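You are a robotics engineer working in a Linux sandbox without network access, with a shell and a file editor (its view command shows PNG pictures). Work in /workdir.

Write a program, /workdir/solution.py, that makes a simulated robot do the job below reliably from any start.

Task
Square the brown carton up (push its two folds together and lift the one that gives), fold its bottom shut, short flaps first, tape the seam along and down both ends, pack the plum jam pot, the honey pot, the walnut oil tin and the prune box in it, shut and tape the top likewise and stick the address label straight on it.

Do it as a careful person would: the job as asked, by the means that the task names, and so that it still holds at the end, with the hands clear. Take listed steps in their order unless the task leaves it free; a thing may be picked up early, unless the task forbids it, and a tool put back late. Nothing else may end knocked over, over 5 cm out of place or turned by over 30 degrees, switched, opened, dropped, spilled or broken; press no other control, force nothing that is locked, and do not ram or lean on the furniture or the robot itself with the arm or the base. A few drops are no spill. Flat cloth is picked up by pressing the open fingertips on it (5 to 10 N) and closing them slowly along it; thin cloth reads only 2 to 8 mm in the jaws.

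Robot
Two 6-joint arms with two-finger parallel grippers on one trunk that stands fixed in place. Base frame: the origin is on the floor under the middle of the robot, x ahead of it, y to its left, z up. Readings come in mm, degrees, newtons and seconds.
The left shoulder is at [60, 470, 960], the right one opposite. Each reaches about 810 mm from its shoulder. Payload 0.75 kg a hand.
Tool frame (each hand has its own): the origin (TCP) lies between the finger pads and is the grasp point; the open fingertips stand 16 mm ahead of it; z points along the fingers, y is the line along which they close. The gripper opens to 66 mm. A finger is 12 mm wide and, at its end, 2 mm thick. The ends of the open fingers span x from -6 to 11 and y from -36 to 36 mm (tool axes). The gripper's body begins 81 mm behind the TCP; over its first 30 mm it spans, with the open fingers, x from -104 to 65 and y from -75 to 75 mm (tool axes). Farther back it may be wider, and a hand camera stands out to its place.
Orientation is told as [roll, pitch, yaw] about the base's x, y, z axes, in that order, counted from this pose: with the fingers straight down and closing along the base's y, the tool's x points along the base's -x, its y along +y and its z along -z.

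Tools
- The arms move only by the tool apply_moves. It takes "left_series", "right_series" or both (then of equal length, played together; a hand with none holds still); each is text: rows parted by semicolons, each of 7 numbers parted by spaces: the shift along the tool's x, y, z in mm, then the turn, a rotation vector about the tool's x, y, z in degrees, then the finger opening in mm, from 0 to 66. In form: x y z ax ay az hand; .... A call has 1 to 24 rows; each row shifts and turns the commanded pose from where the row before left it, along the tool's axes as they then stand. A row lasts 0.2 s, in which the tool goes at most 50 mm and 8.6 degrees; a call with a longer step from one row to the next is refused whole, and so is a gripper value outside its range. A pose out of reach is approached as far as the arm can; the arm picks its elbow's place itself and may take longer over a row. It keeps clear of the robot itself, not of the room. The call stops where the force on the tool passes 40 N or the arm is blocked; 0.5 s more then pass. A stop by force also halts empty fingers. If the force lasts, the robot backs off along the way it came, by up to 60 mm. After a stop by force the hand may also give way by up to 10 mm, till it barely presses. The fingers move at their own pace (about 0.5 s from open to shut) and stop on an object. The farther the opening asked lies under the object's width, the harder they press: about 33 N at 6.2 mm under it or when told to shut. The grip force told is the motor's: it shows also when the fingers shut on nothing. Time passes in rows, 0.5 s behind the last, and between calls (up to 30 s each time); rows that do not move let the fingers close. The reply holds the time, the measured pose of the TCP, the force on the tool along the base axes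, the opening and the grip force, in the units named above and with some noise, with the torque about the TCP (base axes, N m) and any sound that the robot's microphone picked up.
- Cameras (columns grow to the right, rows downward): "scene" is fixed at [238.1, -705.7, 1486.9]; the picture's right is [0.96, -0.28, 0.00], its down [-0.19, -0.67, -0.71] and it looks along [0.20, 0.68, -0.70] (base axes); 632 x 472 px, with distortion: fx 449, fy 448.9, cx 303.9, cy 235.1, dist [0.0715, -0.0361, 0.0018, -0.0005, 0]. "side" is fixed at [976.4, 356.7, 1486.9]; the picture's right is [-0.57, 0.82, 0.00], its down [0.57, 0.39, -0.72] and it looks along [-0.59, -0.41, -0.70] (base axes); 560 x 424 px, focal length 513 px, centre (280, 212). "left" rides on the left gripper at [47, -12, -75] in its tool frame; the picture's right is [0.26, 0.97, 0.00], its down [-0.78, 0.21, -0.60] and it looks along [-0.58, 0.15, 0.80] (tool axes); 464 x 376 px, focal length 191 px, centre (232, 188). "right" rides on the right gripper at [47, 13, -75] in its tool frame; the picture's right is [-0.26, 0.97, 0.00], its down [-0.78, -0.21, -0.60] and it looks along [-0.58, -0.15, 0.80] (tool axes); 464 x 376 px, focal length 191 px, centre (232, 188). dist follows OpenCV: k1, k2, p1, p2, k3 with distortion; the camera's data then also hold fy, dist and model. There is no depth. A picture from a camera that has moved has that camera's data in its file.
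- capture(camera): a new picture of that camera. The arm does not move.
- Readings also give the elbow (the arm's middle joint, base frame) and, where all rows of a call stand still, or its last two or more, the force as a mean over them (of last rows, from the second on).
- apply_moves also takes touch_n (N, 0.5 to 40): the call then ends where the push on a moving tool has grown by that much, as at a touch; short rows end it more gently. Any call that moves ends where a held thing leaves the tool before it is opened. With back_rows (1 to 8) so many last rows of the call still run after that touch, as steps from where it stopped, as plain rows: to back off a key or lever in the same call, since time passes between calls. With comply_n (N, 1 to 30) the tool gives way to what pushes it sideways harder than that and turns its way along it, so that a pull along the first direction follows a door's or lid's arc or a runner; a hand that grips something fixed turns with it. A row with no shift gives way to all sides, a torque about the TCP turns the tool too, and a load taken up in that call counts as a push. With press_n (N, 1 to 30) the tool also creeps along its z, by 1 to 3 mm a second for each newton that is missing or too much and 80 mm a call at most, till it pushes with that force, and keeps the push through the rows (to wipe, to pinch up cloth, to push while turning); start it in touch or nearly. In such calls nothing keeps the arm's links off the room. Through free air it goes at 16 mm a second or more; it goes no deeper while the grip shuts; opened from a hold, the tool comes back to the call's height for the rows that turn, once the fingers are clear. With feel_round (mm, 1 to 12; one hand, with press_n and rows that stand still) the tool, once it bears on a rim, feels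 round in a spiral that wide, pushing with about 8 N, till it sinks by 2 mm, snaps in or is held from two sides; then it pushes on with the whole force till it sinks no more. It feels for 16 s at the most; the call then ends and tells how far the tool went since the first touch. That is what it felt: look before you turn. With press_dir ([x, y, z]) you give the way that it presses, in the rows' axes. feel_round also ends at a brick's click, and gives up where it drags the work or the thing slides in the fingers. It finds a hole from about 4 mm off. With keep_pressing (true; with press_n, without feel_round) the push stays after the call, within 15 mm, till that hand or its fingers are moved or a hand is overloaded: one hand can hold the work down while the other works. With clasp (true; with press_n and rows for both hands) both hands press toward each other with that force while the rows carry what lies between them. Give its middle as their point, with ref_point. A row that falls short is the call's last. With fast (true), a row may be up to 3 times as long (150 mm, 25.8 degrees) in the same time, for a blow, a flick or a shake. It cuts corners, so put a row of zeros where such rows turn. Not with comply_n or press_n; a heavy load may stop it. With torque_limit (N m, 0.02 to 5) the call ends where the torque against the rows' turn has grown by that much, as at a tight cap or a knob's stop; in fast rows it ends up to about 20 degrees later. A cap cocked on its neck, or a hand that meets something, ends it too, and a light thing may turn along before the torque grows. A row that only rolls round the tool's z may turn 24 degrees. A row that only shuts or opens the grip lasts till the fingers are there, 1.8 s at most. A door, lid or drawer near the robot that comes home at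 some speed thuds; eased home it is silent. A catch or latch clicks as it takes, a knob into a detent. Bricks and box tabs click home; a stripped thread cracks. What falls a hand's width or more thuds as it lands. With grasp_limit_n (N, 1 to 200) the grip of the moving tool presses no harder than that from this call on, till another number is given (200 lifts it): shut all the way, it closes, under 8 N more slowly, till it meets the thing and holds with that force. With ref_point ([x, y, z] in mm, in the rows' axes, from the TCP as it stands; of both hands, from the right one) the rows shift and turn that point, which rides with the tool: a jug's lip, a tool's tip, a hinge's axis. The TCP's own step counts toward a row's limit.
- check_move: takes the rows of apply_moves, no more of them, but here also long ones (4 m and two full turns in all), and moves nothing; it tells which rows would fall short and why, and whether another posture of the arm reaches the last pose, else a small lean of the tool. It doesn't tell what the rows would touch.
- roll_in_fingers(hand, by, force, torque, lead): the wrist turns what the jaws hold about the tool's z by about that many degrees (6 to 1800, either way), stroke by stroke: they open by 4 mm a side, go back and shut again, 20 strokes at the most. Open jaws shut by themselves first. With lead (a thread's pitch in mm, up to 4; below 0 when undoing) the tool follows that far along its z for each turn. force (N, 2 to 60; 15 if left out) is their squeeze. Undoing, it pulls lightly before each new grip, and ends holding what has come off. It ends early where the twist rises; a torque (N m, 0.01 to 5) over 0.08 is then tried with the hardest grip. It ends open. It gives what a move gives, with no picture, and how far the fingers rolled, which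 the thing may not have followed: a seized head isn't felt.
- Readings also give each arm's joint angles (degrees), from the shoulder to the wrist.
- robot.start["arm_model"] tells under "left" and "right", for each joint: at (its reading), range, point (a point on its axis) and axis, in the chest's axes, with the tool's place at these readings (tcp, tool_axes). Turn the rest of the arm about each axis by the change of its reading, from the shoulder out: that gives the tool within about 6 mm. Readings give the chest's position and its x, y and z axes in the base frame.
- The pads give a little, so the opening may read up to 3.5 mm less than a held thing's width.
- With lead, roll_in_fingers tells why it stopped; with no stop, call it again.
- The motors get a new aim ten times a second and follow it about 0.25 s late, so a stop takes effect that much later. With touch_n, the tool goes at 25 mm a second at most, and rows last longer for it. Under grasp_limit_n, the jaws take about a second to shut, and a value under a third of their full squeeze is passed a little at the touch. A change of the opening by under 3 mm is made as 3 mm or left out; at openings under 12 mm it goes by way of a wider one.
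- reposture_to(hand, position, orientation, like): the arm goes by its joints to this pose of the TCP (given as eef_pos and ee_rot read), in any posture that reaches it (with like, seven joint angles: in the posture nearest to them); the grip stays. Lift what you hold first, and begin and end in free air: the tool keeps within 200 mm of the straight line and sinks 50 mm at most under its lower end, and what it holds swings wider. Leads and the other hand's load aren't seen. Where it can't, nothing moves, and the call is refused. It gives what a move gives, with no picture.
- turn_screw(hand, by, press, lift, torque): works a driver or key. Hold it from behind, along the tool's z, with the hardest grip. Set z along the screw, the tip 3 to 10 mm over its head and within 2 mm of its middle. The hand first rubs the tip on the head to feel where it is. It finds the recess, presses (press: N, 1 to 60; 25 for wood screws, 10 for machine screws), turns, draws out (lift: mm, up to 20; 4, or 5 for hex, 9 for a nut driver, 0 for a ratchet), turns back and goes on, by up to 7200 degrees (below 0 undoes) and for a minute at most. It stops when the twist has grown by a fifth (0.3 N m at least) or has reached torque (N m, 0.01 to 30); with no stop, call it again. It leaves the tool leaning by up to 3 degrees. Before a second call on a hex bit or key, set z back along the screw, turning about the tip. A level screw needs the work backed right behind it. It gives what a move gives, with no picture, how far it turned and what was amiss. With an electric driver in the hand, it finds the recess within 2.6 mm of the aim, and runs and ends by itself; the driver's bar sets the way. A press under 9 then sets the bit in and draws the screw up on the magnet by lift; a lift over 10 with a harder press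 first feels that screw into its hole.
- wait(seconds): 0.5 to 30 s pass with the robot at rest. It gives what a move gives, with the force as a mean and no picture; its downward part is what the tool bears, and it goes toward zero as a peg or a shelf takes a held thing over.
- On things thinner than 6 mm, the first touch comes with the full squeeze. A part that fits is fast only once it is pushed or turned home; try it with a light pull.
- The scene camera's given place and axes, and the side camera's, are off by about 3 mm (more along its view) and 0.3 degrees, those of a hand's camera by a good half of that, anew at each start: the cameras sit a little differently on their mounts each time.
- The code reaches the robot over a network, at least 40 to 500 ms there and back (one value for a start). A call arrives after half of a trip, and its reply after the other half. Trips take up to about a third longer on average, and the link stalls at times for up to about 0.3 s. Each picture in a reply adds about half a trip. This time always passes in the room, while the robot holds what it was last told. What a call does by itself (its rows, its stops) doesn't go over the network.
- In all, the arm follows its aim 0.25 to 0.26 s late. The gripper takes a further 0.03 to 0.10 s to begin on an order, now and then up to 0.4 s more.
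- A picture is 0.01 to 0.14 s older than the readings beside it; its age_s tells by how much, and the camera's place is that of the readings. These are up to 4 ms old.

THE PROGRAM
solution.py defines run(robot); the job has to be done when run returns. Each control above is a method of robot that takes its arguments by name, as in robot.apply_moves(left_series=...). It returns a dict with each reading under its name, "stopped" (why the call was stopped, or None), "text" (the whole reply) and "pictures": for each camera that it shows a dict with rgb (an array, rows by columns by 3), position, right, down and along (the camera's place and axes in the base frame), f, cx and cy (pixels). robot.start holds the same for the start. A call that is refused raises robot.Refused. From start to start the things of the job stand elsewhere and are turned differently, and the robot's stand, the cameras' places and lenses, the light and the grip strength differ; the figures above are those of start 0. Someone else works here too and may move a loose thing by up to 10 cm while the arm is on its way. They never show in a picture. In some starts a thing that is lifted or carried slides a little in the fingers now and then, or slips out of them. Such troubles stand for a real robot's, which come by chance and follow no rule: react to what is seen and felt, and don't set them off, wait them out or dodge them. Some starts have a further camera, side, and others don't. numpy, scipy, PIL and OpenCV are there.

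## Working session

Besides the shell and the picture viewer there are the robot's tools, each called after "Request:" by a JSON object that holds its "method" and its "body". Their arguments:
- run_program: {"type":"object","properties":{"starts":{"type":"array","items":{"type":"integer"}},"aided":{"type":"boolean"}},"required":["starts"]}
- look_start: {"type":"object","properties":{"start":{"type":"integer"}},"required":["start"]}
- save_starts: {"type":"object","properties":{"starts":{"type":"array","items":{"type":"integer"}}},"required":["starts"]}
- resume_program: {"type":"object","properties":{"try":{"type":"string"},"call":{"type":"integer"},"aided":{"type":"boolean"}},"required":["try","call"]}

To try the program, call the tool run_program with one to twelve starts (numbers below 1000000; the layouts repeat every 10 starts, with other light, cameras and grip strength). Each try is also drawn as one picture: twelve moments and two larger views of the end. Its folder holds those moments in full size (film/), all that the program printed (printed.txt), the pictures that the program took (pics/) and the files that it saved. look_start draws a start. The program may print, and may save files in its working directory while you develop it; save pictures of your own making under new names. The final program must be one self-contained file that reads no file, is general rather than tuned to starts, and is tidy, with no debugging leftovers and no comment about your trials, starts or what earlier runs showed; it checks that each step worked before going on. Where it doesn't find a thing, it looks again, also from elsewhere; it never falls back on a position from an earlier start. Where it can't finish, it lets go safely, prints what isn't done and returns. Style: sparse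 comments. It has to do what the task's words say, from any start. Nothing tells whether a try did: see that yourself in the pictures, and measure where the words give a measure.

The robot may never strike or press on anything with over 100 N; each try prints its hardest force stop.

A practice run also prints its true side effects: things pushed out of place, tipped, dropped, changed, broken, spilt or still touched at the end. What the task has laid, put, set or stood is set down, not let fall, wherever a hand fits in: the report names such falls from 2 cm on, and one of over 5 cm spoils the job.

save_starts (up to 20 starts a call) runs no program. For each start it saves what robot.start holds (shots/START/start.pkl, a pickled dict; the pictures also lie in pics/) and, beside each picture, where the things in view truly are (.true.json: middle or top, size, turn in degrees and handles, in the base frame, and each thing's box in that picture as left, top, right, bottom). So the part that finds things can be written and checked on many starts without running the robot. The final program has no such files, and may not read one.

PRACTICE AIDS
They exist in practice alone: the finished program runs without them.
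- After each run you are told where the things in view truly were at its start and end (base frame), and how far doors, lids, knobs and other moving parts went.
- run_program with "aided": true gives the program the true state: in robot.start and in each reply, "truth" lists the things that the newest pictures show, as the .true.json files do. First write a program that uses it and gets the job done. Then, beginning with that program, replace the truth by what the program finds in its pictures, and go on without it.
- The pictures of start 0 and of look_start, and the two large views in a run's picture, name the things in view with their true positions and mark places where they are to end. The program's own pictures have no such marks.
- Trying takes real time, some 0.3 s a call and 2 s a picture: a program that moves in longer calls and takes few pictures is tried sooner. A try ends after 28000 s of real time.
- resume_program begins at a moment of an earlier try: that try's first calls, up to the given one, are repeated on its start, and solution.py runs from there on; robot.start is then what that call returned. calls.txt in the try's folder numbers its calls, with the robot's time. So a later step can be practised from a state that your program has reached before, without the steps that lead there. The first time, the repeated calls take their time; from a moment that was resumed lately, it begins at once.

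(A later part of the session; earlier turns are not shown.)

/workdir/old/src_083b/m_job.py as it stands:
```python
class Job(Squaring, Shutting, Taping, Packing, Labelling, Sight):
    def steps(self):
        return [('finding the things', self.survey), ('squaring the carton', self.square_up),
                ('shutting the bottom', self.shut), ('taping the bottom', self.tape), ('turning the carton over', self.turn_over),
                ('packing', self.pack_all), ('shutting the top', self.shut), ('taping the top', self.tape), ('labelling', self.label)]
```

```bash
cd /workdir && cat src/f_sight.py src/e_travel.py src/m_job.py
```

```text
SURVEY = vec((-5, 1, 118, 41, 67, -44), (21, 16, 85, 27, 51, -130), (53, -12, 132, -68, 45, -104), (61, 18, 88, -47, 52, -53),
             (64, 36, 69, -53, 76, -74), (68, 9, 95, -41, 70, -13), (49, 37, 63, 6, 95, -2), (35, 31, 63, 11, 50, 81),
             (44, 36, 69, 35, 32, 118), (30, 35, 63, -9, 85, 78))


class Sight(Traveller):
    """Keeps track of where things are."""

    def view(self, camera, with_load=False):
        arm = {each.name: each for each in self.arms}.get(camera)
        view = View(self.call('capture', camera=camera)['pictures'][camera], arm)
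        if not arm:
            view.pose = self.fixed[camera] @ view.told
        loads = [each.pose @ each.load for each in self.arms if len(each.load) and not with_load]
        view.blot_out([part for each in self.arms for part in each.bodies(each is arm)] + loads)
        return view

    def views(self, *arms, **options):
        return [self.view(camera, **options) for camera in [*self.fixed, *(arm.name for arm in arms)]]

    def peer(self, arm, target, distance=250, attempt=0):
        """A picture of the target from above, with the target clear of the fingers."""
        toward = atand(*(target - arm.shoulder)[1::-1])
        poses = []
        for side, slope in itertools.product(np.roll((0, 50, -50), -attempt)[:2], (72, 58)):
            sight = heading(toward + side, -slope)
            for roll in range(0, 360, 45):
                camera = Pose(target - distance * sight, axes(sight, x=heading(roll)) @ rot_x(-24))
                poses.append(camera @ arm.camera.inv)
        near = lambda pose: min((norm(q - arm.aim_q) for q in arm.solutions(pose) if q[2] > 55 and q[4] * arm.aim_q[4] > 0), default=999)
        self.travel(arm, *sorted(self.roomy(arm, poses, 50), key=near)[:4])
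        self.call('wait', seconds=0.5)
        return self.view(arm.name)

    def calibrate(self):
        """Shows the bench to both hands' cameras from many sides and corrects the arms' readings by what they see."""
        views = []
        require(self.swing(self.right, SURVEY[0]), 'the right arm is blocked')
        for arm in self.arms:
            for q in SURVEY:
                require(self.swing(arm, q), f'the {arm.name} arm is blocked')
                self.call('wait', seconds=0.5)
                views.append(self.view(arm.name))
            arm.camera = views[-1].on_tool
            self.swing(arm, SURVEY[0] if arm is self.left else SURVEY[2])
        require(Calibration(self.arms, views).solve() > 0.25, 'the arms cannot be calibrated')
        return views

    def level(self, views, places, rises):
        """Shifts the arms so that things which stand on the table lie at its height."""
        terms = np.c_[np.ones(len(places)), (np.array(places)[:, :2] - (470, 0)) * np.radians(1)]
        rise, along_x, along_y = np.linalg.solve(terms.T @ terms + np.diag([0.05, 50, 50]), terms.T @ rises)
        shift = Pose(-rise * Z).turned(vec(-along_y, along_x, 0), vec(470, 0, TABLE))
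        for arm in self.arms:
            arm.base = shift @ arm.base
            arm.pose = arm.pose_at(arm.q)
        for view in views:
            view.locate()

    def align(self, camera):
        """Corrects the aim of a fixed camera by the things that the hands have found."""
        view = self.view(camera)
        parts = [THINGS[name].at(pose) for name, pose in self.places.items()] + [(self.carton.edges(self.carton), self.carton.boxes())]
        edges, boxes = np.vstack([part[0] for part in parts]), sum((part[1] for part in parts), [])
        middle = vec(470, 0, TABLE)
        frame = Pose(middle, axes(middle - view.pose.p, x=X))
        swivel = lambda values: Pose().turned(frame.R @ vec(-values[1], values[0], 0) * 57.3 / norm(middle - view.pose.p), view.pose.p)
        moved = lambda values: swivel(values) @ frame @ Pose(values[3] * Z, rot_z(values[2])) @ frame.inv
        shape = lambda values: (placed(moved(values), edges), [(moved(values) @ pose, half) for pose, half in boxes])
        match = Match([view], shape, (7, 7, 0.3, 5)).fit()
        if match.quality > 0.4 and match.support > 20:
            self.fixed[camera] = moved(match.values).inv
        else:
            del self.fixed[camera]
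        return match

    def survey(self):
        self.fixed = {camera: Pose() for camera in self.robot.start['pictures'] if camera not in ('left', 'right')}
        self.places = {}
        views = self.calibrate()
        found = {name: thing.find(views, rise=3) for name, thing in THINGS.items()}
        found = {name: match.pose for name, match in found.items() if match}
        require(found, 'nothing of the job is to be seen')
        self.level(views, [pose.p for pose in found.values()], [pose.p[2] - THINGS[name].rest.p[2] for name, pose in found.items()])
        for name, pose in found.items():
            self.note(name, THINGS[name].refine(views, self.note(name, pose)).pose)
        self.carton = flat_carton(450, 20)
        if not self.accept(self.search_carton(views[::2], self.carton)):
            self.look_again(self.carton)
        for name in THINGS:
            if name not in found:
                self.find(name)
        for camera in list(self.fixed):
            self.align(camera)

    def note(self, name, pose):
        thing = THINGS[name]
        pose = self.places[name] = Pose((*pose.p[:2], thing.rest.p[2]), pose.R)
        self.things[name] = [(pose @ frame, half) for frame, half in thing.bulk]
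        return pose

    def spot(self, name, views):
        """Finds a thing in these pictures: where it was last seen, or else anywhere on its part of the bench."""
        thing = THINGS[name]
        match = name in self.places and thing.refine(views, self.places[name])
        if not (match and match.good):
            match = thing.find(views)
        return match and self.note(name, match.pose)

    def find(self, name):
        """Goes to look for a thing, from several sides if need be."""
        thing = THINGS[name]
        arm = self.right if name == 'label' else self.left
        middle = vec(*np.mean(thing.region, 1), TABLE)
        for attempt in range(5):
            target = self.places[name] @ thing.patch if name in self.places and attempt < 3 else middle
            pose = self.spot(name, [self.peer(arm, target, 230 + 25 * attempt, attempt)])
            if pose:
                return pose
        raise Failure(f'the {name} is not to be found')

    def close_in(self, arm, name, routes, **options):
        """Goes to the start of one of routes(place) and looks whether the thing is still there. Returns that route."""
        place = self.places[name]
        for _ in range(4):
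            del self.things[name]
            choices = routes(place)
            self.note(name, place)
            route = self.travel(arm, *choices, **options)
            self.call('wait', seconds=0.5)
            seen = self.spot(name, [self.view(arm.name)])
            if seen and norm(seen.p - place.p) < 10 and place.gap(seen)[1] < 8:
                del self.things[name]
                return [seen @ place.inv @ pose for pose in route]
            place = seen or self.find(name)
        raise Failure(f'the {name} does not stay in sight')

    def leeway(self, guess):
        """How far place, turn, shear and folds may be from the guess."""
        folds = [0.05 if abs(wrap(fold, 90)) < 0.5 else 10 if fold != self.carton.folds[flap] else 3 for flap, fold in guess.folds.items()]
        return [9, 9, 5, 0.05 if guess.shear < 5 else 8 if guess.shear != self.carton.shear else 1.5] + folds

    def assume(self, carton):
        self.carton, self.things['carton'] = carton, carton.boxes()

    def accept(self, match, enough=0.45):
        good = match.quality > enough and match.support > 15
        if good:
            self.assume(match.carton)
        return good

    def search_carton(self, views, guess):
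        starts = itertools.product(range(-105, 106, 42), range(-105, 106, 42), (-12, 12))
        return carton_match(views, guess, self.leeway(guess), starts)

    def look(self, guess=None):
        """Finds the carton, near where it is thought to be. If it is not seen, the guess stands."""
        guess, self.pictures = guess or self.carton, self.views(*self.arms)
        near = carton_match(self.pictures, guess, self.leeway(guess))
        if self.accept(near):
            return True
        wide = self.search_carton(self.pictures, guess)
        self.assume(guess)
        stayed = norm(near.carton.pose.p - guess.pose.p) < 12 and near.quality > wide.quality - 0.04
        return self.accept(near, 0.33) if stayed else self.accept(wide, 0.42)

    def review(self, *flaps):
        """Corrects the folds of these flaps where the last pictures clearly show other ones."""
        for flap in flaps:
            own, best = (flap_match(self.pictures, self.carton, flap, folds) for folds in ([self.carton.folds[flap]], range(-60, 91, 15)))
            if best.score > max(own.score, 0) + 3:
                self.assume(self.carton.but(folds={flap: best.values[0]}))

    def look_again(self, *guesses):
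        """Looks for the carton, in any of these states, from other sides."""
        for attempt in range(3):
            self.pictures = [self.peer(self.left, self.carton.pose.p + 40 * Z, 280, attempt), *self.views(self.right)]
            if self.accept(max((self.search_carton(self.pictures, guess) for guess in guesses), key=lambda match: match.quality)):
                return
        raise Failure('the carton is not to be seen')

    def come_to(self, plan):
        """Takes the hands to plan(), {arm: (grip, route)}, and does so anew if the carton turns out to be elsewhere."""
        for attempt in range(3):
            before = self.carton.pose
            for arm, (grip, route) in plan().items():
                self.approach(arm, grip, route)
            if not self.look() and not attempt:
                self.look_again(self.carton)
            elif before.gap(self.carton.pose)[0] < 15:
                return
FURNITURE = [(Pose((800, 0, TABLE - 30)), vec(510, 1000, 30)),  # the table
             (Pose((-100, 0, 813)), vec(280, 700, 30)),  # the robot's platform
             (Pose((640, -170, TABLE), rot_y(20)) @ Pose((100, 0, 200)), vec(100, 240, 220))]  # the back of the bench


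def distance(points, boxes):
    """How far each point is from the nearest box."""
    return np.min([norm(np.maximum(np.abs(frame.inv @ points) - half, 0)) for frame, half in boxes], axis=0)


class Traveller(Body):
    """Finds free ways for the arms among the known things."""

    def __init__(self, robot):
        super().__init__(robot)
        self.things = {}

    def clearance(self, arm, joints):
        """Distance from the arm, at each of these postures, to the things and to the other arm."""
        other = self.right if arm is self.left else self.left
        centres, radii = other.shell(other.aim_q, other.grip)
        shells = [arm.shell(q, arm.grip) for q in joints]
        points, own = np.array([shell[0] for shell in shells]), shells[0][1]
        gaps = np.array([(cdist(each, centres) - radii).min(1) for each in points])
        return (np.minimum(gaps, distance(points, FURNITURE + self.boxes)) - own).min(1)

    @property
    def boxes(self):
        return sum(self.things.values(), [])

    def roomy(self, arm, poses, enough, lift=0):
        """Those of the poses within easy reach that leave the hand enough room, or else the most."""
        poses = [pose for pose in poses if any(q[2] > 46 and arm.margin(q) > 4 for q in arm.solutions(pose))]
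        require(poses, f'the {arm.name} hand cannot reach so far')
        points = np.vstack([hand_points(arm.grip), arm.load])
        rooms = [min(enough, distance(pose @ points + np.linspace(0 * Z, lift * Z, 5)[:, None], self.boxes).min()) for pose in poses]
        return [pose for pose, room in zip(poses, rooms) if room > max(rooms) - 1.5]

    def find_way(self, arm, goal, room):
        """Corners of a short way by the joints that keeps this much room, or less only near its ends."""
        ends, random = np.array([arm.aim_q, goal]), np.random.default_rng(0)
        tight = self.clearance(arm, ends)

        def free(joints):
            wanted = np.minimum(room, (tight + cdist(joints[:, :3], ends[:, :3])).min(1) - 2)
            return self.clearance(arm, joints) >= wanted

        def passable(a, b):
            joints = np.linspace(a, b, int(np.abs((b - a) / (1.5, 1.5, 2, 5, 5, 10)).max()) + 2)
            return all(free(joints[k::4]).all() for k in (2, 0, 1, 3) if k < len(joints))

        if passable(*ends):
            return [goal]
        retreats = [arm.joints_for(arm.pose_at(q).ahead(-back) + up * Z, q)
                    for q in ends for back, up in ((50, 0), (0, 60), (50, 100), (120, 0), (0, 180))]
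        strewn = ends[0] + random.random((150, 1)) * (goal - ends[0]) + vec(0, -20, 0, 0, 0, 0) + random.normal(size=(150, 6)) * 22
        strewn[:, 4] = np.sign(goal[4]) * np.maximum(np.abs(strewn[:, 4]), 12)
        corners = np.array([q for q in [*retreats, *strewn] if q is not None and arm.margin(q) > 3 and q[2] > 52])
        corners = np.vstack([ends, corners[free(corners)]])
        weighted = corners * (1, 1, 0.7, 0.4, 0.4, 0.2)
        costs, checked = cdist(weighted, weighted) ** 1.2 + 25, set()
        for _ in range(250):
            before = dijkstra(costs, indices=1, return_predecessors=True)[1]
            if before[0] < 0:
                break
            way = [0]
            while way[-1] != 1:
                way.append(before[way[-1]])
            for leg in zip(way, way[1:]):
                if leg not in checked and not passable(*corners[list(leg)]):
                    costs[leg] = costs[leg[::-1]] = 0
                    break
                checked.add(leg)
            else:
                return list(corners[way[1:]])
        return None

    def travel(self, arm, *routes, wrist=0):
        """Goes to the start of whichever route of poses suits the arm best, and returns that route."""
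        options = []
        for route in routes:
            poses = dense(route if isinstance(route, list) else [route])
            for q in arm.solutions(poses[0]):
                path = arm.track(poses, q)
                if path and wrist * q[4] >= 0:
                    ease = min(20, min(map(arm.margin, path))) + min(20, min(abs(each[4]) for each in path))
                    options.append((ease - norm(q - arm.aim_q) / 60 - 3 * (q[4] * arm.aim_q[4] < 0), q, route))
        for room, (_, q, route) in itertools.product((40, 22), sorted(options, key=lambda option: -option[0])):
            way = self.find_way(arm, q, room)
            if way:
                if not all(self.swing(arm, corner) for corner in way):
                    raise Failure(f'the {arm.name} arm was stopped on its way')
                return route
        raise Failure(f'the {arm.name} arm finds no way to {np.round(poses[0].p)}')

    def approach(self, arm, grip, *routes):
        """Travels with the fingers set to this opening."""
        if grip < arm.grip:
            self.set_grip(arm, grip)
        arm.grip = grip
        return self.travel(arm, *routes)
class Job(Squaring, Shutting, Taping, Turning, Packing, Labelling, Sight):
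    def steps(self):
        return [('find the things', self.survey), ('square the carton up', self.square_up),
                ('shut the bottom', self.shut), ('tape the bottom', self.tape), ('turn the carton over', self.turn_over),
                ('pack the goods', self.pack_all), ('shut the top', self.shut), ('tape the top', self.tape),
                ('stick the label on', self.label)]

    def clear_hands(self):
        """Lets go of what the fingers still hold or press and takes the hands away."""
        for arm in self.arms:
            with contextlib.suppress(Failure):
                self.move(arm, (arm.aim, max(arm.grip, min(OPEN, arm.width + 14)), 0 * Z), rest=3)
                arm.unload()
                self.back_off(arm)


def run(robot):
    job = Job(robot)
    steps = job.steps()
    for number, (_, step) in enumerate(steps):
        try:
            step()
        except Failure as failure:
            job.clear_hands()
            print(f'Stopped because {failure}. Not done:', '; '.join(name for name, _ in steps[number:]))
            return
    job.clear_hands()
    print('The carton is packed, taped and labelled.')
```

```bash
cd /workdir && cat src/c_camera.py src/c_edges.py
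```

```text
class View:
    """A picture with its lens and place. The place of a hand's picture follows the arm's calibration."""

    def __init__(self, picture, arm=None):
        self.rgb, self.arm = np.ascontiguousarray(picture['rgb'][:, :, :3], np.uint8), arm
        self.lens = np.array([[picture['f'], 0, picture['cx']], [0, picture.get('fy', picture['f']), picture['cy']], [0, 0, 1]])
        self.dist = np.array(picture.get('dist', np.zeros(5)), float)
        self.told = Pose(picture['position'], axes(picture['along'], x=picture['right']))
        if arm:
            self.q, self.on_tool = arm.q.copy(), arm.reading.inv @ self.told
        self.locate()

    def locate(self):
        self.pose = self.arm.pose_at(self.q) @ self.arm.mount @ self.on_tool if self.arm else self.told

    def project(self, points):
        """Pixels of points; those behind the camera or far off its axis land outside the picture."""
        local = self.pose.inv @ points
        depth = local[..., 2]
        seen = depth > (0.3 if self.arm else 0.6) * norm(local)
        x, y = (local[..., k] / np.where(seen, depth, 1) for k in (0, 1))
        if self.dist.any():
            k1, k2, p1, p2, k3 = self.dist
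            r2 = x * x + y * y
            gain = 1 + r2 * (k1 + r2 * (k2 + r2 * k3))
            x, y = x * gain + 2 * p1 * x * y + p2 * (r2 + 2 * x * x), y * gain + p1 * (r2 + 2 * y * y) + 2 * p2 * x * y
        pixels = np.stack([x, y], -1) * self.lens.diagonal()[:2] + self.lens[:2, 2]
        return np.where(seen[..., None], pixels, -1000.0)

    def blot_out(self, bodies):
        """Marks the pixels that these convex clouds of points cover as not to be used."""
        free = np.full(self.rgb.shape[:2], 255, np.uint8)
        for points in bodies:
            local = self.pose.inv @ points
            if local[:, 2].max() > 10:
                pixels = local[:, :2] / np.maximum(local[:, 2:], 5) * self.lens[0, 0] + self.lens[:2, 2]
                cv2.fillConvexPoly(free, cv2.convexHull(pixels.astype(np.int32)), 0)
        self.image = np.dstack([cv2.GaussianBlur(self.rgb, (0, 0), 0.6), cv2.erode(free, np.ones((7, 7)))])

    def sample(self, image, points):
        """Values of a picture-sized image at a two-dimensional grid of points; zero outside."""
        pixels = self.project(points).astype(np.float32)
        return cv2.remap(image, pixels[..., 0], pixels[..., 1], cv2.INTER_LINEAR)


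def finger_mask(views):
    """The pixels of a hand's camera that its own open fingers leave free."""
    dark = np.percentile([view.rgb.max(2) for view in views], 80, axis=0)
    dark = dark < 0.5 * np.percentile(dark, 80)
    return 1 - cv2.dilate(dark.astype(np.uint8), np.ones((7, 7)))


def features(view, free):
    """SIFT features of the picture as if it looked straight down: rays (camera axes), descriptors, angles."""
    focal, half = 240, 400
    down = lambda u, v: np.stack([(half - v) / focal, (half - u) / focal, -np.ones_like(u, float)], -1)
    points = view.pose.p + down(*np.meshgrid(np.arange(2 * half), np.arange(2 * half)))
    grey = (255 * (cv2.cvtColor(view.rgb, cv2.COLOR_RGB2GRAY) / 255) ** 0.7).astype(np.uint8)
    mask = cv2.erode(view.sample(free, points), np.ones((7, 7)))
    left, top, width, height = cv2.boundingRect(mask)
    used = np.s_[top:top + height + 1, left:left + width + 1]
    keys, words = cv2.SIFT_create(1500, contrastThreshold=0.012).detectAndCompute(view.sample(grey, points[used]), mask[used])
    if len(keys) < 2:
        return np.zeros((2, 3)) + Z, np.zeros((2, 128), np.float32), np.zeros(2)
    rays = unit(down(*((np.array([key.pt for key in keys]) + (left, top)).T - 0.25)))
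    return rays @ view.pose.R, np.sqrt(words / words.sum(1, keepdims=True)), np.array([key.angle for key in keys], np.float32)


def match_views(views, found):
    """Index pairs of views and the rays of the features that they share."""
    matches = []
    for i, j in itertools.combinations(range(len(views)), 2):
        (rays_i, words_i, angles_i), (rays_j, words_j, angles_j) = found[i], found[j]
        baseline = views[j].pose.p - views[i].pose.p
        if norm(baseline) < 30:
            continue
        likeness = words_i @ words_j.T
        likeness[np.abs(np.abs(angles_i[:, None] - angles_j) - 180) < 155] = 0
        rows, best = np.arange(len(rays_i)), likeness.argmax(1)
        top, mutual = likeness[rows, best], likeness.argmax(0)[best] == rows
        likeness[rows, best] = 0
        normals = unit(np.cross(baseline, rays_i @ views[i].pose.R.T))
        off_plane = np.abs((normals * (rays_j[best] @ views[j].pose.R.T)).sum(1))
        good = mutual & (1 - top < 0.56 * (1 - likeness.max(1))) & (off_plane < 0.25)
        if good.sum() >= 6:
            matches.append(np.c_[np.tile([i, j], (good.sum(), 1)), rays_i[good], rays_j[best[good]]])
    if not matches:
        raise Failure('the hand cameras show nothing to calibrate the arms on')
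    matches = np.vstack(matches)
    return matches[:, 0].astype(int), matches[:, 1].astype(int), matches[:, 2:5], matches[:, 5:]


class Calibration:
    """Joint offsets, arm bases and camera mounts from features that the hands' pictures share."""
    SPREAD = np.tile([1, 0.6, 0.6, 4, 4, 5, 4, 4, 4, 0.3, 0.3, 0.3, 1.5, 1.5, 1.5, 0.2, 0.2, 0.2], 2)

    def __init__(self, arms, views):
        self.arms, self.views = arms, views
        for arm in arms:
            arm.free = finger_mask([view for view in views if view.arm is arm])
        self.i, self.j, self.rays_i, self.rays_j = match_views(views, [features(view, view.arm.free) for view in views])

    def apply(self, values):
        for arm, own in zip(self.arms, values.reshape(2, 18)):
            arm.offsets, arm.mount = own[:6], Pose.small(own[12:])
            arm.base = Pose(arm.shoulder) @ Pose.small(own[6:12]) @ Pose(-arm.shoulder)
        for view in self.views:
            view.locate()
        return np.array([view.pose.p for view in self.views]), np.array([view.pose.R for view in self.views])

    def rays(self, values):
        places, turns = self.apply(values)
        a, b = np.einsum('nij,nj->ni', turns[self.i], self.rays_i), np.einsum('nij,nj->ni', turns[self.j], self.rays_j)
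        return places[self.i], places[self.j] - places[self.i], a, b

    def errors(self, values):
        _, baseline, a, b = self.rays(values)
        return (baseline * np.cross(a, b)).sum(1) / np.hypot(norm(np.cross(baseline, a)), norm(np.cross(baseline, b)))

    def solve(self):
        values = np.zeros(36)
        for scale in (0.08, 0.05, 0.03, 0.02, 0.012, 0.008, 0.005, 0.003, 0.002, 0.002, 0.002, 0.002):
            errors = self.errors(values)
            slopes = np.column_stack([(self.errors(values + 0.01 * step) - errors) / 0.01 for step in np.eye(36)])
            weights = 1 / (1 + (errors / scale) ** 2) ** 2 / max(2 * scale, 0.004) ** 2
            normal = (slopes.T * weights) @ slopes + np.diag(self.SPREAD ** -2.0)
            values = values - np.linalg.solve(normal, (slopes.T * weights) @ errors + values / self.SPREAD ** 2)
        self.values, self.good = values, np.abs(self.errors(values)) < 0.003
        self.covariance = np.linalg.inv(normal)
        return self.good.mean()

    def points(self):
        place, baseline, a, b = self.rays(self.values)
        normal = np.cross(a, b)
        depth = (np.cross(baseline, b) * normal).sum(1) / (normal * normal).sum(1)
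        return (place + a * depth[:, None])[self.good & (depth > 0) & (norm(normal) > 0.15)]
def ramp(value, low, high):
    return np.clip((value - low) / (high - low), 0, 1)


def tones(rgb):
    """Logarithms of brightness, red over green and green over blue."""
    red, green, blue = np.moveaxis(np.log(rgb[..., :3] + 12.0), -1, 0)
    return green, red - green, green - blue


# How much a colour looks like that of a thing, from its tones.
COLOURS = {'card': lambda light, red, yellow: ramp(red, 0.13, 0.24) * ramp(yellow, 0.25, 0.38) * ramp(red - yellow, 0.2, 0.05),
           'plum': lambda light, red, yellow: ramp(red - yellow, 0.1, 0.4) * ramp(yellow, 0.3, 0.1) * ramp(light, 4.7, 4.2),
           'honey': lambda light, red, yellow: ramp(yellow - red, 0.45, 0.8) * ramp(red, 0.1, 0.25),
           'green': lambda light, red, yellow: ramp(red, -0.02, -0.14) * ramp(yellow, 0.25, 0.4),
           'blue': lambda light, red, yellow: ramp(yellow, 0.02, -0.15) * ramp(red, 0.25, 0.1),
           'red': lambda light, red, yellow: ramp(red - yellow, 0.08, 0.25) * ramp(red, 0.25, 0.4),
           'white': lambda light, red, yellow: ramp(light, 4.5, 4.9) * ramp(yellow, 0.32, 0.22) * ramp(red, 0.3, 0.2),
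           'any': lambda light, red, yellow: np.ones_like(light)}


def outline(corners, step=18):
    """Pieces of a convex polygon's border: middle, half length and the way to its inside."""
    pieces = []
    for a, b in zip(corners, np.roll(corners, -1, 0)):
        count = int(np.ceil(norm(b - a) / step))
        inward = np.mean(corners, 0) - a
        inward = unit(inward - unit(b - a) * (inward @ unit(b - a)))
        pieces += [(a + (b - a) * (k + 0.5) / count, (b - a) / count / 2, inward) for k in range(count)]
    return np.array(pieces)


def rectangle(length, width, centre=0 * Z, step=18):
    return outline(centre + vec((1, 1, 0), (-1, 1, 0), (-1, -1, 0), (1, -1, 0)) * (length / 2, width / 2, 0), step)


def circle(radius, centre=0 * Z, count=24):
    return outline(np.array([centre + radius * heading(angle) for angle in np.arange(count) * 360 / count]), radius)


def cuboid(size, centre):
    """Edges and box of a block."""
    faces = [rectangle(*size[:2], centre + side * size[2] / 2 * Z) for side in (1, -1)]
    return np.vstack(faces), [(Pose(centre), size / 2)]


def placed(pose, edges):
    return edges @ pose.R.T + vec(1, 0, 0)[:, None] * pose.p


def hidden(points, eye, boxes):
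    """Which of the points lie behind one of the boxes."""
    covered = np.zeros(len(points), bool)
    for frame, half in boxes:
        origin, ends = frame.inv @ eye, frame.inv @ (points + 4 * unit(eye - points))
        crossings = (vec(-1, 1)[:, None, None] * (half - 1) - origin) / (ends - origin + 1e-9)
        covered |= np.maximum(crossings.min(0).max(1), 0) < np.minimum(crossings.max(0).min(1), 1)
    return covered


def probe(view, edges, boxes, colour, reach):
    """Looks across the edges that are in sight for steps in colour.

    Gives their indices, the direction across each, the size of a pixel there, the offsets tried and the evidence at these."""
    middle, along, inward = edges.transpose(1, 0, 2)
    ray = middle - view.pose.p
    across, pixel = np.cross(unit(ray), along), np.abs(ray @ view.pose.R[:, 2]) / view.lens[0, 0]
    seen = (norm(across) > pixel) & (view.sample(view.image, middle[None])[0, :, 3] > 0)
    seen[seen] = ~hidden(middle[seen], view.pose.p, boxes)
    if not seen.any():
        return None
    across = unit(across[seen] * np.copysign(1, (across * inward).sum(1))[seen, None])
    middle, along, pixel = middle[seen], along[seen], pixel[seen]
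    step = np.maximum(reach / 24, 0.45 * pixel)
    offsets, gap = step[:, None] * np.arange(-24, 25), np.maximum(1.2 * pixel, step)[:, None]
    sides = []
    for shift in (offsets + gap, offsets - gap, offsets + 2.2 * gap):
        line = middle[:, None] + shift[..., None] * across[:, None]
        sides.append(np.mean([view.sample(view.image, line + share * along[:, None]) for share in (-0.75, -0.25, 0.25, 0.75)], 0))
    contrast = sum((gain * (inner - outer)) ** 2 for gain, inner, outer in zip((5, 18, 10), tones(sides[0]), tones(sides[1])))
    peak = contrast >= ndimage.maximum_filter1d(contrast, 3, axis=1)
    evidence = peak * contrast / (contrast + 1) * (0.15 + 0.85 * COLOURS[colour](*tones(sides[2])))
    usable = np.minimum(sides[0][..., 3], sides[1][..., 3]) > 250
    return np.flatnonzero(seen), across, pixel, offsets, np.where(usable, evidence, 0), usable


class Match:
    """Fits a shape to the edges in pictures. shape(values) gives its edges and its boxes; values start from zero."""

    def __init__(self, views, shape, spread, colour='any', slack=1.5):
        self.views, self.shape, self.spread, self.colour = views, shape, np.array(spread, float), colour
        self.slack = slack
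        self.centre = self.values = np.zeros(len(spread))
        self.random = np.random.default_rng(0)
        self.score, self.quality, self.support, self.doubt = 0.0, 0.0, 0.0, self.spread

    def measure(self, reach):
        edges, boxes = self.shape(self.values)
        slopes = np.stack([(self.shape(self.values + 0.1 * step)[0] - edges)[:, 0] / 0.1 for step in np.eye(len(self.values))], -1)
        found = [each for view in self.views for each in [probe(view, edges, boxes, self.colour, reach)] if each]
        if not found:
            return False
        index, across, self.pixel, self.offsets, self.evidence, self.usable = map(np.concatenate, zip(*found))
        self.slopes = np.einsum('ni,nik->nk', across, slopes[index])
        return True

    def search(self, reach, blur, share=1.0):
        """Takes the best of many random changes. Returns its score."""
        if not self.measure(reach):
            return 0.0
        width = (blur + self.pixel)[:, None, None]
        nearness = np.maximum(1 - ((self.offsets[:, :, None] - self.offsets[:, None]) / width) ** 2, 0)
        scores = np.where(self.usable, (self.evidence[:, None] * nearness).max(2), 0.3)
        scores[:, [0, -1]] = 0.15
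        step, rows, best = self.offsets[:, 25], np.arange(len(scores)), np.zeros(len(self.values))
        for stage in range(8):
            changed = self.random.random((500, len(best))) < (np.arange(len(best)) < 3 if stage < 2 else 0.35)
            tries = best + changed * self.random.normal(size=changed.shape) * self.spread * share * (1.2 if stage < 4 else 0.4)
            tries[0] = best
            cells = np.clip(np.rint(tries @ self.slopes.T / step) + 24, 0, 48).astype(int)
            total = scores[rows, cells].sum(1) - 0.6 * (((self.values + tries - self.centre) / self.spread) ** 2).sum(1)
            best = tries[total.argmax()]
        self.values = self.values + best
        return total.max() - 0.3 * len(rows)

    def polish(self, blur):
        if not self.measure(6):
            return
        change = np.zeros(len(self.values))
        for width in np.linspace(2 * blur, blur, 5):
            misses = self.offsets - (self.slopes @ change)[:, None]
            pulls = self.evidence ** 2 * np.exp(-0.5 * (misses / (width + 0.6 * self.pixel[:, None])) ** 2)
            trust = pulls.sum(1) / (pulls.sum(1) + 0.1)
            weights = trust / (self.slack + self.pixel) ** 2
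            normal = (self.slopes.T * weights) @ self.slopes + np.diag(self.spread ** -2)
            wanted = (pulls * misses).sum(1) / (pulls.sum(1) + 1e-9)
            change += np.linalg.solve(normal, self.slopes.T @ (weights * wanted) - (self.values + change - self.centre) / self.spread ** 2)
        self.values, self.doubt = self.values + change, np.sqrt(np.linalg.inv(normal).diagonal())
        self.support = trust.sum()
        self.quality = self.support / (len(trust) + 3)

    def fit(self, starts=None):
        """Searches round each start, which sets the first values, and refines the most promising."""
        tried = []
        for start in [[]] if starts is None else starts:
            self.centre = self.values = np.r_[start, np.zeros(len(self.spread) - len(start))]
            tried.append((self.search(34, 5), self.centre, self.values))
        refined = []
        for _, self.centre, self.values in sorted(tried, key=lambda each: -each[0])[:3]:
            self.search(24, 4, 0.6)
            refined.append((self.search(12, 2.5, 0.3), self.centre, self.values))
        self.score, self.centre, self.values = max(refined, key=lambda each: each[0])
        for blur in (1.2, 0.8):
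            self.polish(blur)
        return self


def spots(views, colour, height, region, size, count=4):
    """Places on a level plane where the pictures agree on a patch of this colour and about this size."""
    grid = block(*region, (height, height), step=2)
    grid = grid.reshape(-1, (grid[:, 0] == grid[0, 0]).sum(), 3)
    votes, weights = 0.0, 0.05
    for view in views:
        seen, ray = view.sample(view.image, grid), grid - view.pose.p
        weight = (seen[..., 3] > 250) * (ray[..., 2] / norm(ray)) ** 2 * 250 / norm(ray)
        votes, weights = votes + weight * COLOURS[colour](*tones(seen)), weights + weight
    inner, outer = (ndimage.gaussian_filter(votes / weights, size * share / 2) for share in (0.3, 0.9))
    score = inner - outer
    peaks = np.argwhere((score == ndimage.maximum_filter(score, 15)) & (score > 0.06))
    return [grid[i, j] for i, j in sorted(peaks, key=lambda peak: -score[tuple(peak)])[:count]]
```

```bash
cd /workdir && cat src/d_carton.py src/d_things.py src/k_pack.py src/l_label.py
```

```text
TABLE = 740.0
LENGTH, WIDTH, HEIGHT, FLAP, CARD = 220.0, 150.0, 101.0, 76.0, 3.5
LONG, SHORT = ('front', 'back'), ('left', 'right')
TOP, BOTTOM = 1, -1


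def panel_edges(width):
    """A wall's creases at its top, its bottom and one side, and a flap's free edges."""
    flat = lambda half, low, high: outline(vec((half, 0, low), (half, 0, high), (-half, 0, high), (-half, 0, low)) - CARD / 2 * Y, 25)
    wall, flap = flat(width / 2 + CARD, -HEIGHT / 2 - 1, HEIGHT / 2 + 1), flat(width / 2 - 3, 0, FLAP)
    return [wall[wall[:, 2] @ inward > 0.5] for inward in (-Z, Z, -X)], flap[flap[:, 2, 2] < 0.5]


PANEL_EDGES = [panel_edges(WIDTH), panel_edges(LENGTH)]


class Carton:
    """The carton: z points to its top, x along the seam to its left wall, y to its back wall."""

    def __init__(self, pose, shear=90.0, folds=None, taped=()):
        self.pose, self.shear, self.taped = pose, shear, taped
        self.folds = {(side, end): 0.0 for side in LONG + SHORT for end in (TOP, BOTTOM)} | (folds or {})

    def but(self, pose=None, shear=None, folds=None, taped=()):
        return Carton(pose or self.pose, shear or self.shear, self.folds | (folds or {}), self.taped + taped)

    def wall(self, side):
        """Frame in the middle of a wall: y points inward."""
        slant = WIDTH / 2 * heading(180 - self.shear)
        middle, turn = {'front': (-slant, 0), 'back': (slant, 180), 'left': (LENGTH / 2 * X, 180 - self.shear),
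                        'right': (-LENGTH / 2 * X, -self.shear)}[side]
        return self.pose @ Pose(middle, rot_z(turn)) @ Pose(-CARD / 2 * Y)

    def hinge(self, side, end):
        """Frame in the middle of a crease: y points inward, z along the unfolded flap."""
        return self.wall(side) @ Pose(end * (HEIGHT / 2 - CARD * (side in SHORT)) * Z, rot_y(90 - 90 * end))

    def flap(self, side, end, fold=None):
        return self.hinge(side, end) @ Pose(R=rot_x(-(self.folds[side, end] if fold is None else fold)))

    def panels(self):
        """Frame, half width and the span along z of every wall and flap."""
        for side in LONG + SHORT:
            half = (LENGTH if side in LONG else WIDTH) / 2
            yield self.wall(side), half, -HEIGHT / 2, HEIGHT / 2
            for end in (TOP, BOTTOM):
                yield self.flap(side, end), half - 3, 0, FLAP

    def points(self, step=300):
        return np.vstack([frame @ block((-half, half), (0, 0), (low, high), step=step) for frame, half, low, high in self.panels()])

    def boxes(self):
        return [(frame @ Pose((low + high) / 2 * Z), vec(half, CARD / 2, (high - low) / 2)) for frame, half, low, high in self.panels()]

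    def edges(self, like):
        """The outer edges, without those of taped flaps and the creases that lie flat in the carton `like`."""
        pieces = []
        for side in LONG + SHORT:
            wall, flap = PANEL_EDGES[side in LONG]
            bent = [abs(like.folds[side, TOP]) > 18, abs(like.folds[side, BOTTOM]) > 18, like.shear > 18 or side in SHORT]
            pieces += [placed(self.wall(side), edges) for edges, shown in zip(wall, bent) if shown]
            pieces += [placed(self.flap(side, end), flap) for end in (TOP, BOTTOM) if end not in self.taped]
        return np.vstack(pieces)

    def resting(self, gap=0.0):
        """The same carton with its lowest point that far over the table."""
        return self.but(self.pose + (TABLE + gap - self.points()[:, 2].min()) * Z)

    def grasp(self, side, end, along, radius, roll=1, lean=0.0):
        """Tool pose that takes a flap from its free edge."""
        return self.flap(side, end) @ Pose.placing(TIP, vec(along, 0, radius), rot_y(lean) @ axes(-Z, x=roll * X))


GUN = np.vstack([block((-12, 170), (0, 30), (-29, 29), step=25), block((174, 294), (23, 43), (-20, 20), step=25)]
                + [vec(103, 60, side) + 50 * heading(angle) for angle in range(0, 360, 30) for side in (-25, 25)])
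GOODS = {'plum jam pot': vec(52, 52, 62), 'honey pot': vec(52, 52, 62),
         'walnut oil tin': vec(70, 40, 60), 'prune box': vec(85, 45, 40)}
LABEL = vec(114, 76)
class Thing:
    """A rigid thing: its edges, the boxes that hide them, its bulk, and the coloured patch on top by which it is found."""

    def __init__(self, edges, boxes, bulk, colour, patch, size, region, rest, turns, border='any'):
        self.edges, self.boxes, self.bulk, self.colour, self.patch, self.size = edges, boxes, bulk, colour, patch, size
        self.region, self.rest, self.turns, self.border = region, rest, turns, border

    def at(self, pose):
        return placed(pose, self.edges), [(pose @ frame, half) for frame, half in self.boxes]

    def tint(self, views, pose):
        """How well the patch has its colour, in the picture that shows that best."""
        points = pose @ (self.patch + block(*[(-0.3 * self.size, 0.3 * self.size)] * 2, (0, 0), step=3))[None]
        seen = [each[each[..., 3] > 250] for view in views for each in [view.sample(view.image, points)]]
        return max(COLOURS[self.colour](*tones(each)).sum() / max(len(each), 0.15 * points.shape[1]) for each in seen)

    def refine(self, views, pose, turns=(0,), rise=0.3):
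        moved = lambda values: pose.turned(values[2] * Z, pose @ self.patch) + vec(*values[:2], values[3])
        spread = (6, 6, 8 if len(self.turns) > 1 else 0.1, rise)
        match = Match(views, lambda values: self.at(moved(values)), spread, self.border).fit([(0, 0, turn) for turn in turns])
        match.pose = moved(match.values)
        match.good = match.quality > 0.55 and match.doubt[:2].max() < 1.4 and self.tint(views, match.pose) > 0.3
        return match

    def find(self, views, rise=0.3):
        """The match at the first patch of the right colour that has the thing's shape."""
        for spot in spots(views, self.colour, (self.rest @ self.patch)[2], self.region, self.size):
            match = self.refine(views, Pose.placing(self.patch, spot, self.rest.R), self.turns, rise)
            if match.good:
                return match
        return None


def package(name, colour):
    size, region, rest = GOODS[name], ((290, 680), (100, 500)), Pose(TABLE * Z)
    top = size[2] * Z
    edges, boxes = cuboid(size - vec(1, 1, 0), top / 2)
    if 'pot' in name:
        return Thing(np.vstack([circle(25, top - Z, 16), circle(18.7, top, 12)]), [], boxes, colour, top, 37, region, rest, [0])
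    return Thing(edges, boxes, boxes, colour, top, size[1], region, rest, range(0, 180, 20))


def tape_gun():
    """Its origin is the middle of the roller; x points to the handle, y to the roll, z down when it lies."""
    hub = vec(104.5, 58.7, -25.5)
    handle, boxes = cuboid(vec(131, 15.5, 28.5), vec(228, 32.6, 0))
    far_rim = circle(54, hub + 49.7 * Z, 36)
    edges = np.vstack([circle(37.5, hub, 36), circle(54, hub, 36), far_rim[far_rim[:, 0, 0] > 130], circle(12.3, hub * Z, 8), handle])
    roll = [(Pose(hub * (1, 1, 0), rot_z(turn)), vec(47, 25, 24)) for turn in (0, 60, 120)]
    return Thing(edges, boxes + roll, [(Pose((140, 50, 0)), vec(154, 63, 29))], 'red', hub, 70,
                 ((540, 840), (60, 320)), Pose((0, 0, TABLE + 29), axes(-Z, x=Y)), range(-45, 46, 15))


THINGS = {'plum jam pot': package('plum jam pot', 'plum'), 'honey pot': package('honey pot', 'honey'),
          'walnut oil tin': package('walnut oil tin', 'green'), 'prune box': package('prune box', 'blue'), 'tape gun': tape_gun(),
          'label': Thing(rectangle(*LABEL, step=12), [], [(Pose((15, 0, -37)), vec(72, 60, 38))], 'white', 18 * X, 76,
                         ((290, 640), (-500, -220)), Pose((TABLE + 75) * Z), range(-45, 46, 15), 'white')}


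def carton_match(views, guess, spread, starts=None):
    """Fits the carton's place, turn, shear and folds."""
    lowest = lambda carton: min(carton.wall(side).p[2] for side in LONG)

    def changed(values):
        x, y, yaw, shear = values[:4]
        folds = {flap: fold + change for (flap, fold), change in zip(guess.folds.items(), values[4:])}
        carton = guess.but(Pose(guess.pose.p, rot_z(yaw) @ guess.pose.R), guess.shear + shear, folds)
        return carton.but(carton.pose + vec(x, y, lowest(guess) - lowest(carton)))

    def shape(values):
        carton = changed(values)
        return carton.edges(guess), carton.boxes()

    match = Match(views, shape, spread, 'card').fit(starts)
    match.carton = changed(match.values)
    return match


def flap_match(views, carton, flap, folds):
    """Fits the fold of one flap, starting from each of these angles."""
    def shape(values):
        folded = carton.but(folds={flap: values[0]})
        return placed(folded.flap(*flap), PANEL_EDGES[flap[0] in LONG][1]), folded.boxes()

    return Match(views, shape, [7], 'card').fit([[fold] for fold in folds])


def flat_carton(x, y):
    carton = Carton(Pose(R=axes(X, x=Y)), 2)
    return carton.but(carton.pose + vec(x, y, TABLE + 2) - carton.wall('front').p)
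# Where each thing goes, along and across the seam, and the turns and leans with which the hand fits in there.
SLOTS = {'plum jam pot': (5, -44, [(85, 18)]), 'honey pot': (5, 44, [(90, -13)]),
         'walnut oil tin': (70, 0, [(180, 14), (0, -13)]), 'prune box': (-62, 0, [(0, 14), (180, -11)])}


class Packing:
    def over_slot(self, name, hold, up):
        pose = self.footing @ Pose((*SLOTS[name][:2], 7)) @ hold + up * Z
        return self.left.within_reach(pose, 565 if up > 80 else 575, unit(np.cross(Z, self.left.shoulder - pose.p)), pose.p)

    def picks(self, name, thing):
        """Poses that take the thing with room for the hand and the least tilt, each with its pose in the slot."""
        holds, tilts = {}, {}
        for tilt, (turn, lean) in itertools.product((0, 8, -8, 15, -15), SLOTS[name][2]):
            hold = Pose((GOODS[name][2] - 6) * Z, axes(vec(-sind(lean), 0, -cosd(lean)), x=X))
            for angle in self.footing.yaw + turn + np.arange(-120, 121, 20) if 'pot' in name else (thing.yaw, thing.yaw + 180):
                pick, placed_hold = Pose(thing.p, rot_z(angle)) @ hold.turned(tilt * X, hold.p), Pose(R=rot_z(turn)) @ hold
                if self.left.can_follow(self.packing_route(name, pick, placed_hold)):
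                    holds[pick], tilts[pick] = placed_hold, abs(tilt)
        picks = self.roomy(self.left, holds, 16, 120)
        return {pick: holds[pick] for pick in picks if tilts[pick] == tilts[picks[0]]}

    def packing_route(self, name, pick, hold):
        return [pick + 70 * Z, pick, pick + 190 * Z] + [self.over_slot(name, hold, up) for up in (175, 120, 0)]

    def holds_good(self, name):
        return abs(self.left.width - GOODS[name][1]) < 7

    def lower_in(self, name, hold):
        """Returns whether the thing has come down on the carton's floor."""
        left, over = self.left, lambda up: self.over_slot(name, hold, up)
        self.look()
        self.move(left, over(120), speed=25)
        self.lead({left: [over(up) for up in (90, 76, 74)]}, speed=15)
        self.lead({left: [over(up) for up in (45, 20)]}, speed=10)
        if left.pose.p[2] < over(38).p[2]:
            self.settle({left: over(1)}, tolerance=3)
        if left.pose.p[2] < over(14).p[2]:
            return True
        self.move(left, [left.aim + 40 * Z, over(120), over(175)], speed=15)
        return False

    def pack(self, name):
        left, width, holds = self.left, GOODS[name][1], {}

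        def routes(thing):
            holds.clear()
            holds.update(self.picks(name, thing))
            return [self.packing_route(name, *each) for each in holds.items()]

        left.grip = min(OPEN, width + 22)
        pick = self.close_in(left, name, routes)[1]
        hold = holds[min(holds, key=lambda each: each.gap(pick)[1])]
        self.lead({left: [pick + up * Z for up in (65, 45, 30, 12, 0)]})
        self.set_grip(left, 0)
        for waypoint in (pick + 25 * Z, [pick + 190 * Z, self.over_slot(name, hold, 175)]):
            if self.holds_good(name):
                self.move(left, waypoint, speed=25)
        if not self.holds_good(name):
            self.set_grip(left, OPEN)
            self.back_off(left)
            return False
        if not (self.lower_in(name, hold) or self.lower_in(name, hold)):
            self.move(left, [pick + 190 * Z, pick + 20 * Z])
            self.settle({left: pick})
            self.set_grip(left, OPEN)
            raise Failure(f'the {name} does not go down into the carton')
        self.set_grip(left, width + 9)
        self.move(left, [left.aim + 30 * Z] + [self.over_slot(name, hold, up) for up in (100, 150)], speed=15, rest=1)
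        self.look()
        return True

    def pack_all(self):
        self.spread_flaps()
        for name in GOODS:
            self.centre()
            self.travel(self.right, at_tip(vec(440, -190, 1010), slanted(100, -45)))
            persist(lambda: self.pack(name), f'the {name} does not stay in the hand')
PINCH = -43.0  # where along the label the fingertips hold it


def held_label(root, values):
    """The outline of a label that droops from the fingers, turned and shifted in them."""
    turn, bend, curl, along, across = values
    flat = THINGS['label'].edges
    flat = placed(Pose(R=rot_z(turn)) @ Pose((along - PINCH, across, 0)), flat[flat[:, 0, 0] > PINCH + 8])
    reach, side, _ = flat[:, 0].T
    edges = np.array([piece @ rot_y(bend + curl * x / 100).T for piece, x in zip(flat, reach)])
    chord = bend + curl * reach / 200
    edges[:, 0] = np.c_[reach * cosd(chord), side, -reach * sind(chord)]
    return placed(root, edges), []


class Labelling:
    @property
    def label_place(self):
        return self.top @ Pose((0, -32, 1))

    def pinching(self, label, along, up, slope):
        """Pose of the right hand at the near end of a label, fingers over and under it."""
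        return label @ at_tip(vec(along, 0, up), axes(heading(0, -slope), y=Z))

    def dabbing(self, along, up, across=0):
        return self.label_place @ at_tip(vec(along, across, up), slanted(-110, -45))

    def take_label(self):
        right = self.right
        right.grip = 24
        self.find('label')
        route = lambda label: [self.pinching(label, *each, 30) for each in ((-72, 60), (-68, 0), (PINCH, 0), (-50, 110))]
        self.close_in(right, 'label', lambda label: [route(label)], wrist=-1)
        label = self.note('label', self.places['label'])
        at = lambda along, up: self.pinching(label, along, up, 30)
        self.lead({right: [at(-72, 40), at(-70, 20), at(-68, 0)]})
        self.settle({right: at(-64, 0)})
        self.settle({right: at(PINCH, 0)}, tolerance=2)
        self.set_grip(right, 0)
        self.move(right, [at(-45, 10), at(-48, 25), at(-50, 50), at(-50, 110)], speed=8)

    def bring_label(self):
        """Holds the label over the carton. Returns how it lies in the fingers, or None if it is not there."""
        right = self.right
        right.load = block((-38, 38), (-40, 0), (16, 110))
        self.travel(right, [self.pinching(self.label_place, *each) for each in ((-40, 110, 10), (-40, 60, 10), (PINCH, 3, 26))], wrist=-1)
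        right.unload()
        self.come_to(lambda: {self.left: (30, [self.dabbing(60, 110, 90), self.dabbing(35, 0)])})
        root = right.pose @ Pose(TIP, axes(Y, x=Z))
        match = Match(self.pictures, lambda values: held_label(root, values), (5, 8, 12, 3, 2), 'white')
        turn, _, _, along, across = match.fit(itertools.product((0, -14, 14), (3,), (20, 45))).values
        return Pose(PINCH * X, rot_z(turn)) @ Pose((along - PINCH, across, 0)) if match.quality > 0.45 else None

    def lay_label(self, offset):
        """The label's far half is laid on the carton and pressed on before the fingers let go of its near end."""
        left, right, dab = self.left, self.right, self.dabbing
        at = lambda *place: self.pinching(self.label_place @ offset.inv, *place)
        self.lead({right: [at(*each) for each in ((-40, 70, 10), (-40, 50, 10), (-41, 35, 12), (-42, 20, 18), (-43, 8, 24), (-43, 5, 25))]}, rest=1)
        self.lead({left: [dab(45, 50, 20), dab(35, 20), (dab(35, 2), 30, -3 * Z)]})
        self.press({left: -8 * Z}, rest=1)
        self.move(right, (right.aim + 5 * Z, 14), rest=2)
        self.move(right, [at(-62, 12, 25), at(-80, 25, 25)], speed=5, rest=1)
        self.move(right, at(-130, 80, 25))
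        for along in (10, -15, -45, 50):
            self.move(left, [(left.aim + 20 * Z, 30, 0 * Z), dab(along, 18)])
            self.move(left, (dab(along, 0), 30, -8 * Z), rest=1)
        self.move(left, [(left.aim + 30 * Z, 30, 0 * Z), dab(0, 120, 40)])

    def check_label(self):
        for attempt in range(3):
            picture = self.peer(self.left, self.label_place.p, 220, attempt)
            self.look()
            match = THINGS['label'].refine([picture, *self.pictures], self.label_place + Z, (0, -15, 15), rise=2)
            if match.good:
                return require(match.pose.gap(self.label_place)[1] < 6, 'the label is stuck on askew')
        raise Failure('the label is not to be seen on the carton')

    def label(self):
        for attempt in range(3):
            self.take_label()
            offset = self.bring_label()
            if offset or not self.spot('label', self.views() + [self.peer(self.right, self.places['label'].p)]):
                break
        self.lay_label(offset or self.bring_label() or Pose())
        self.check_label()
```

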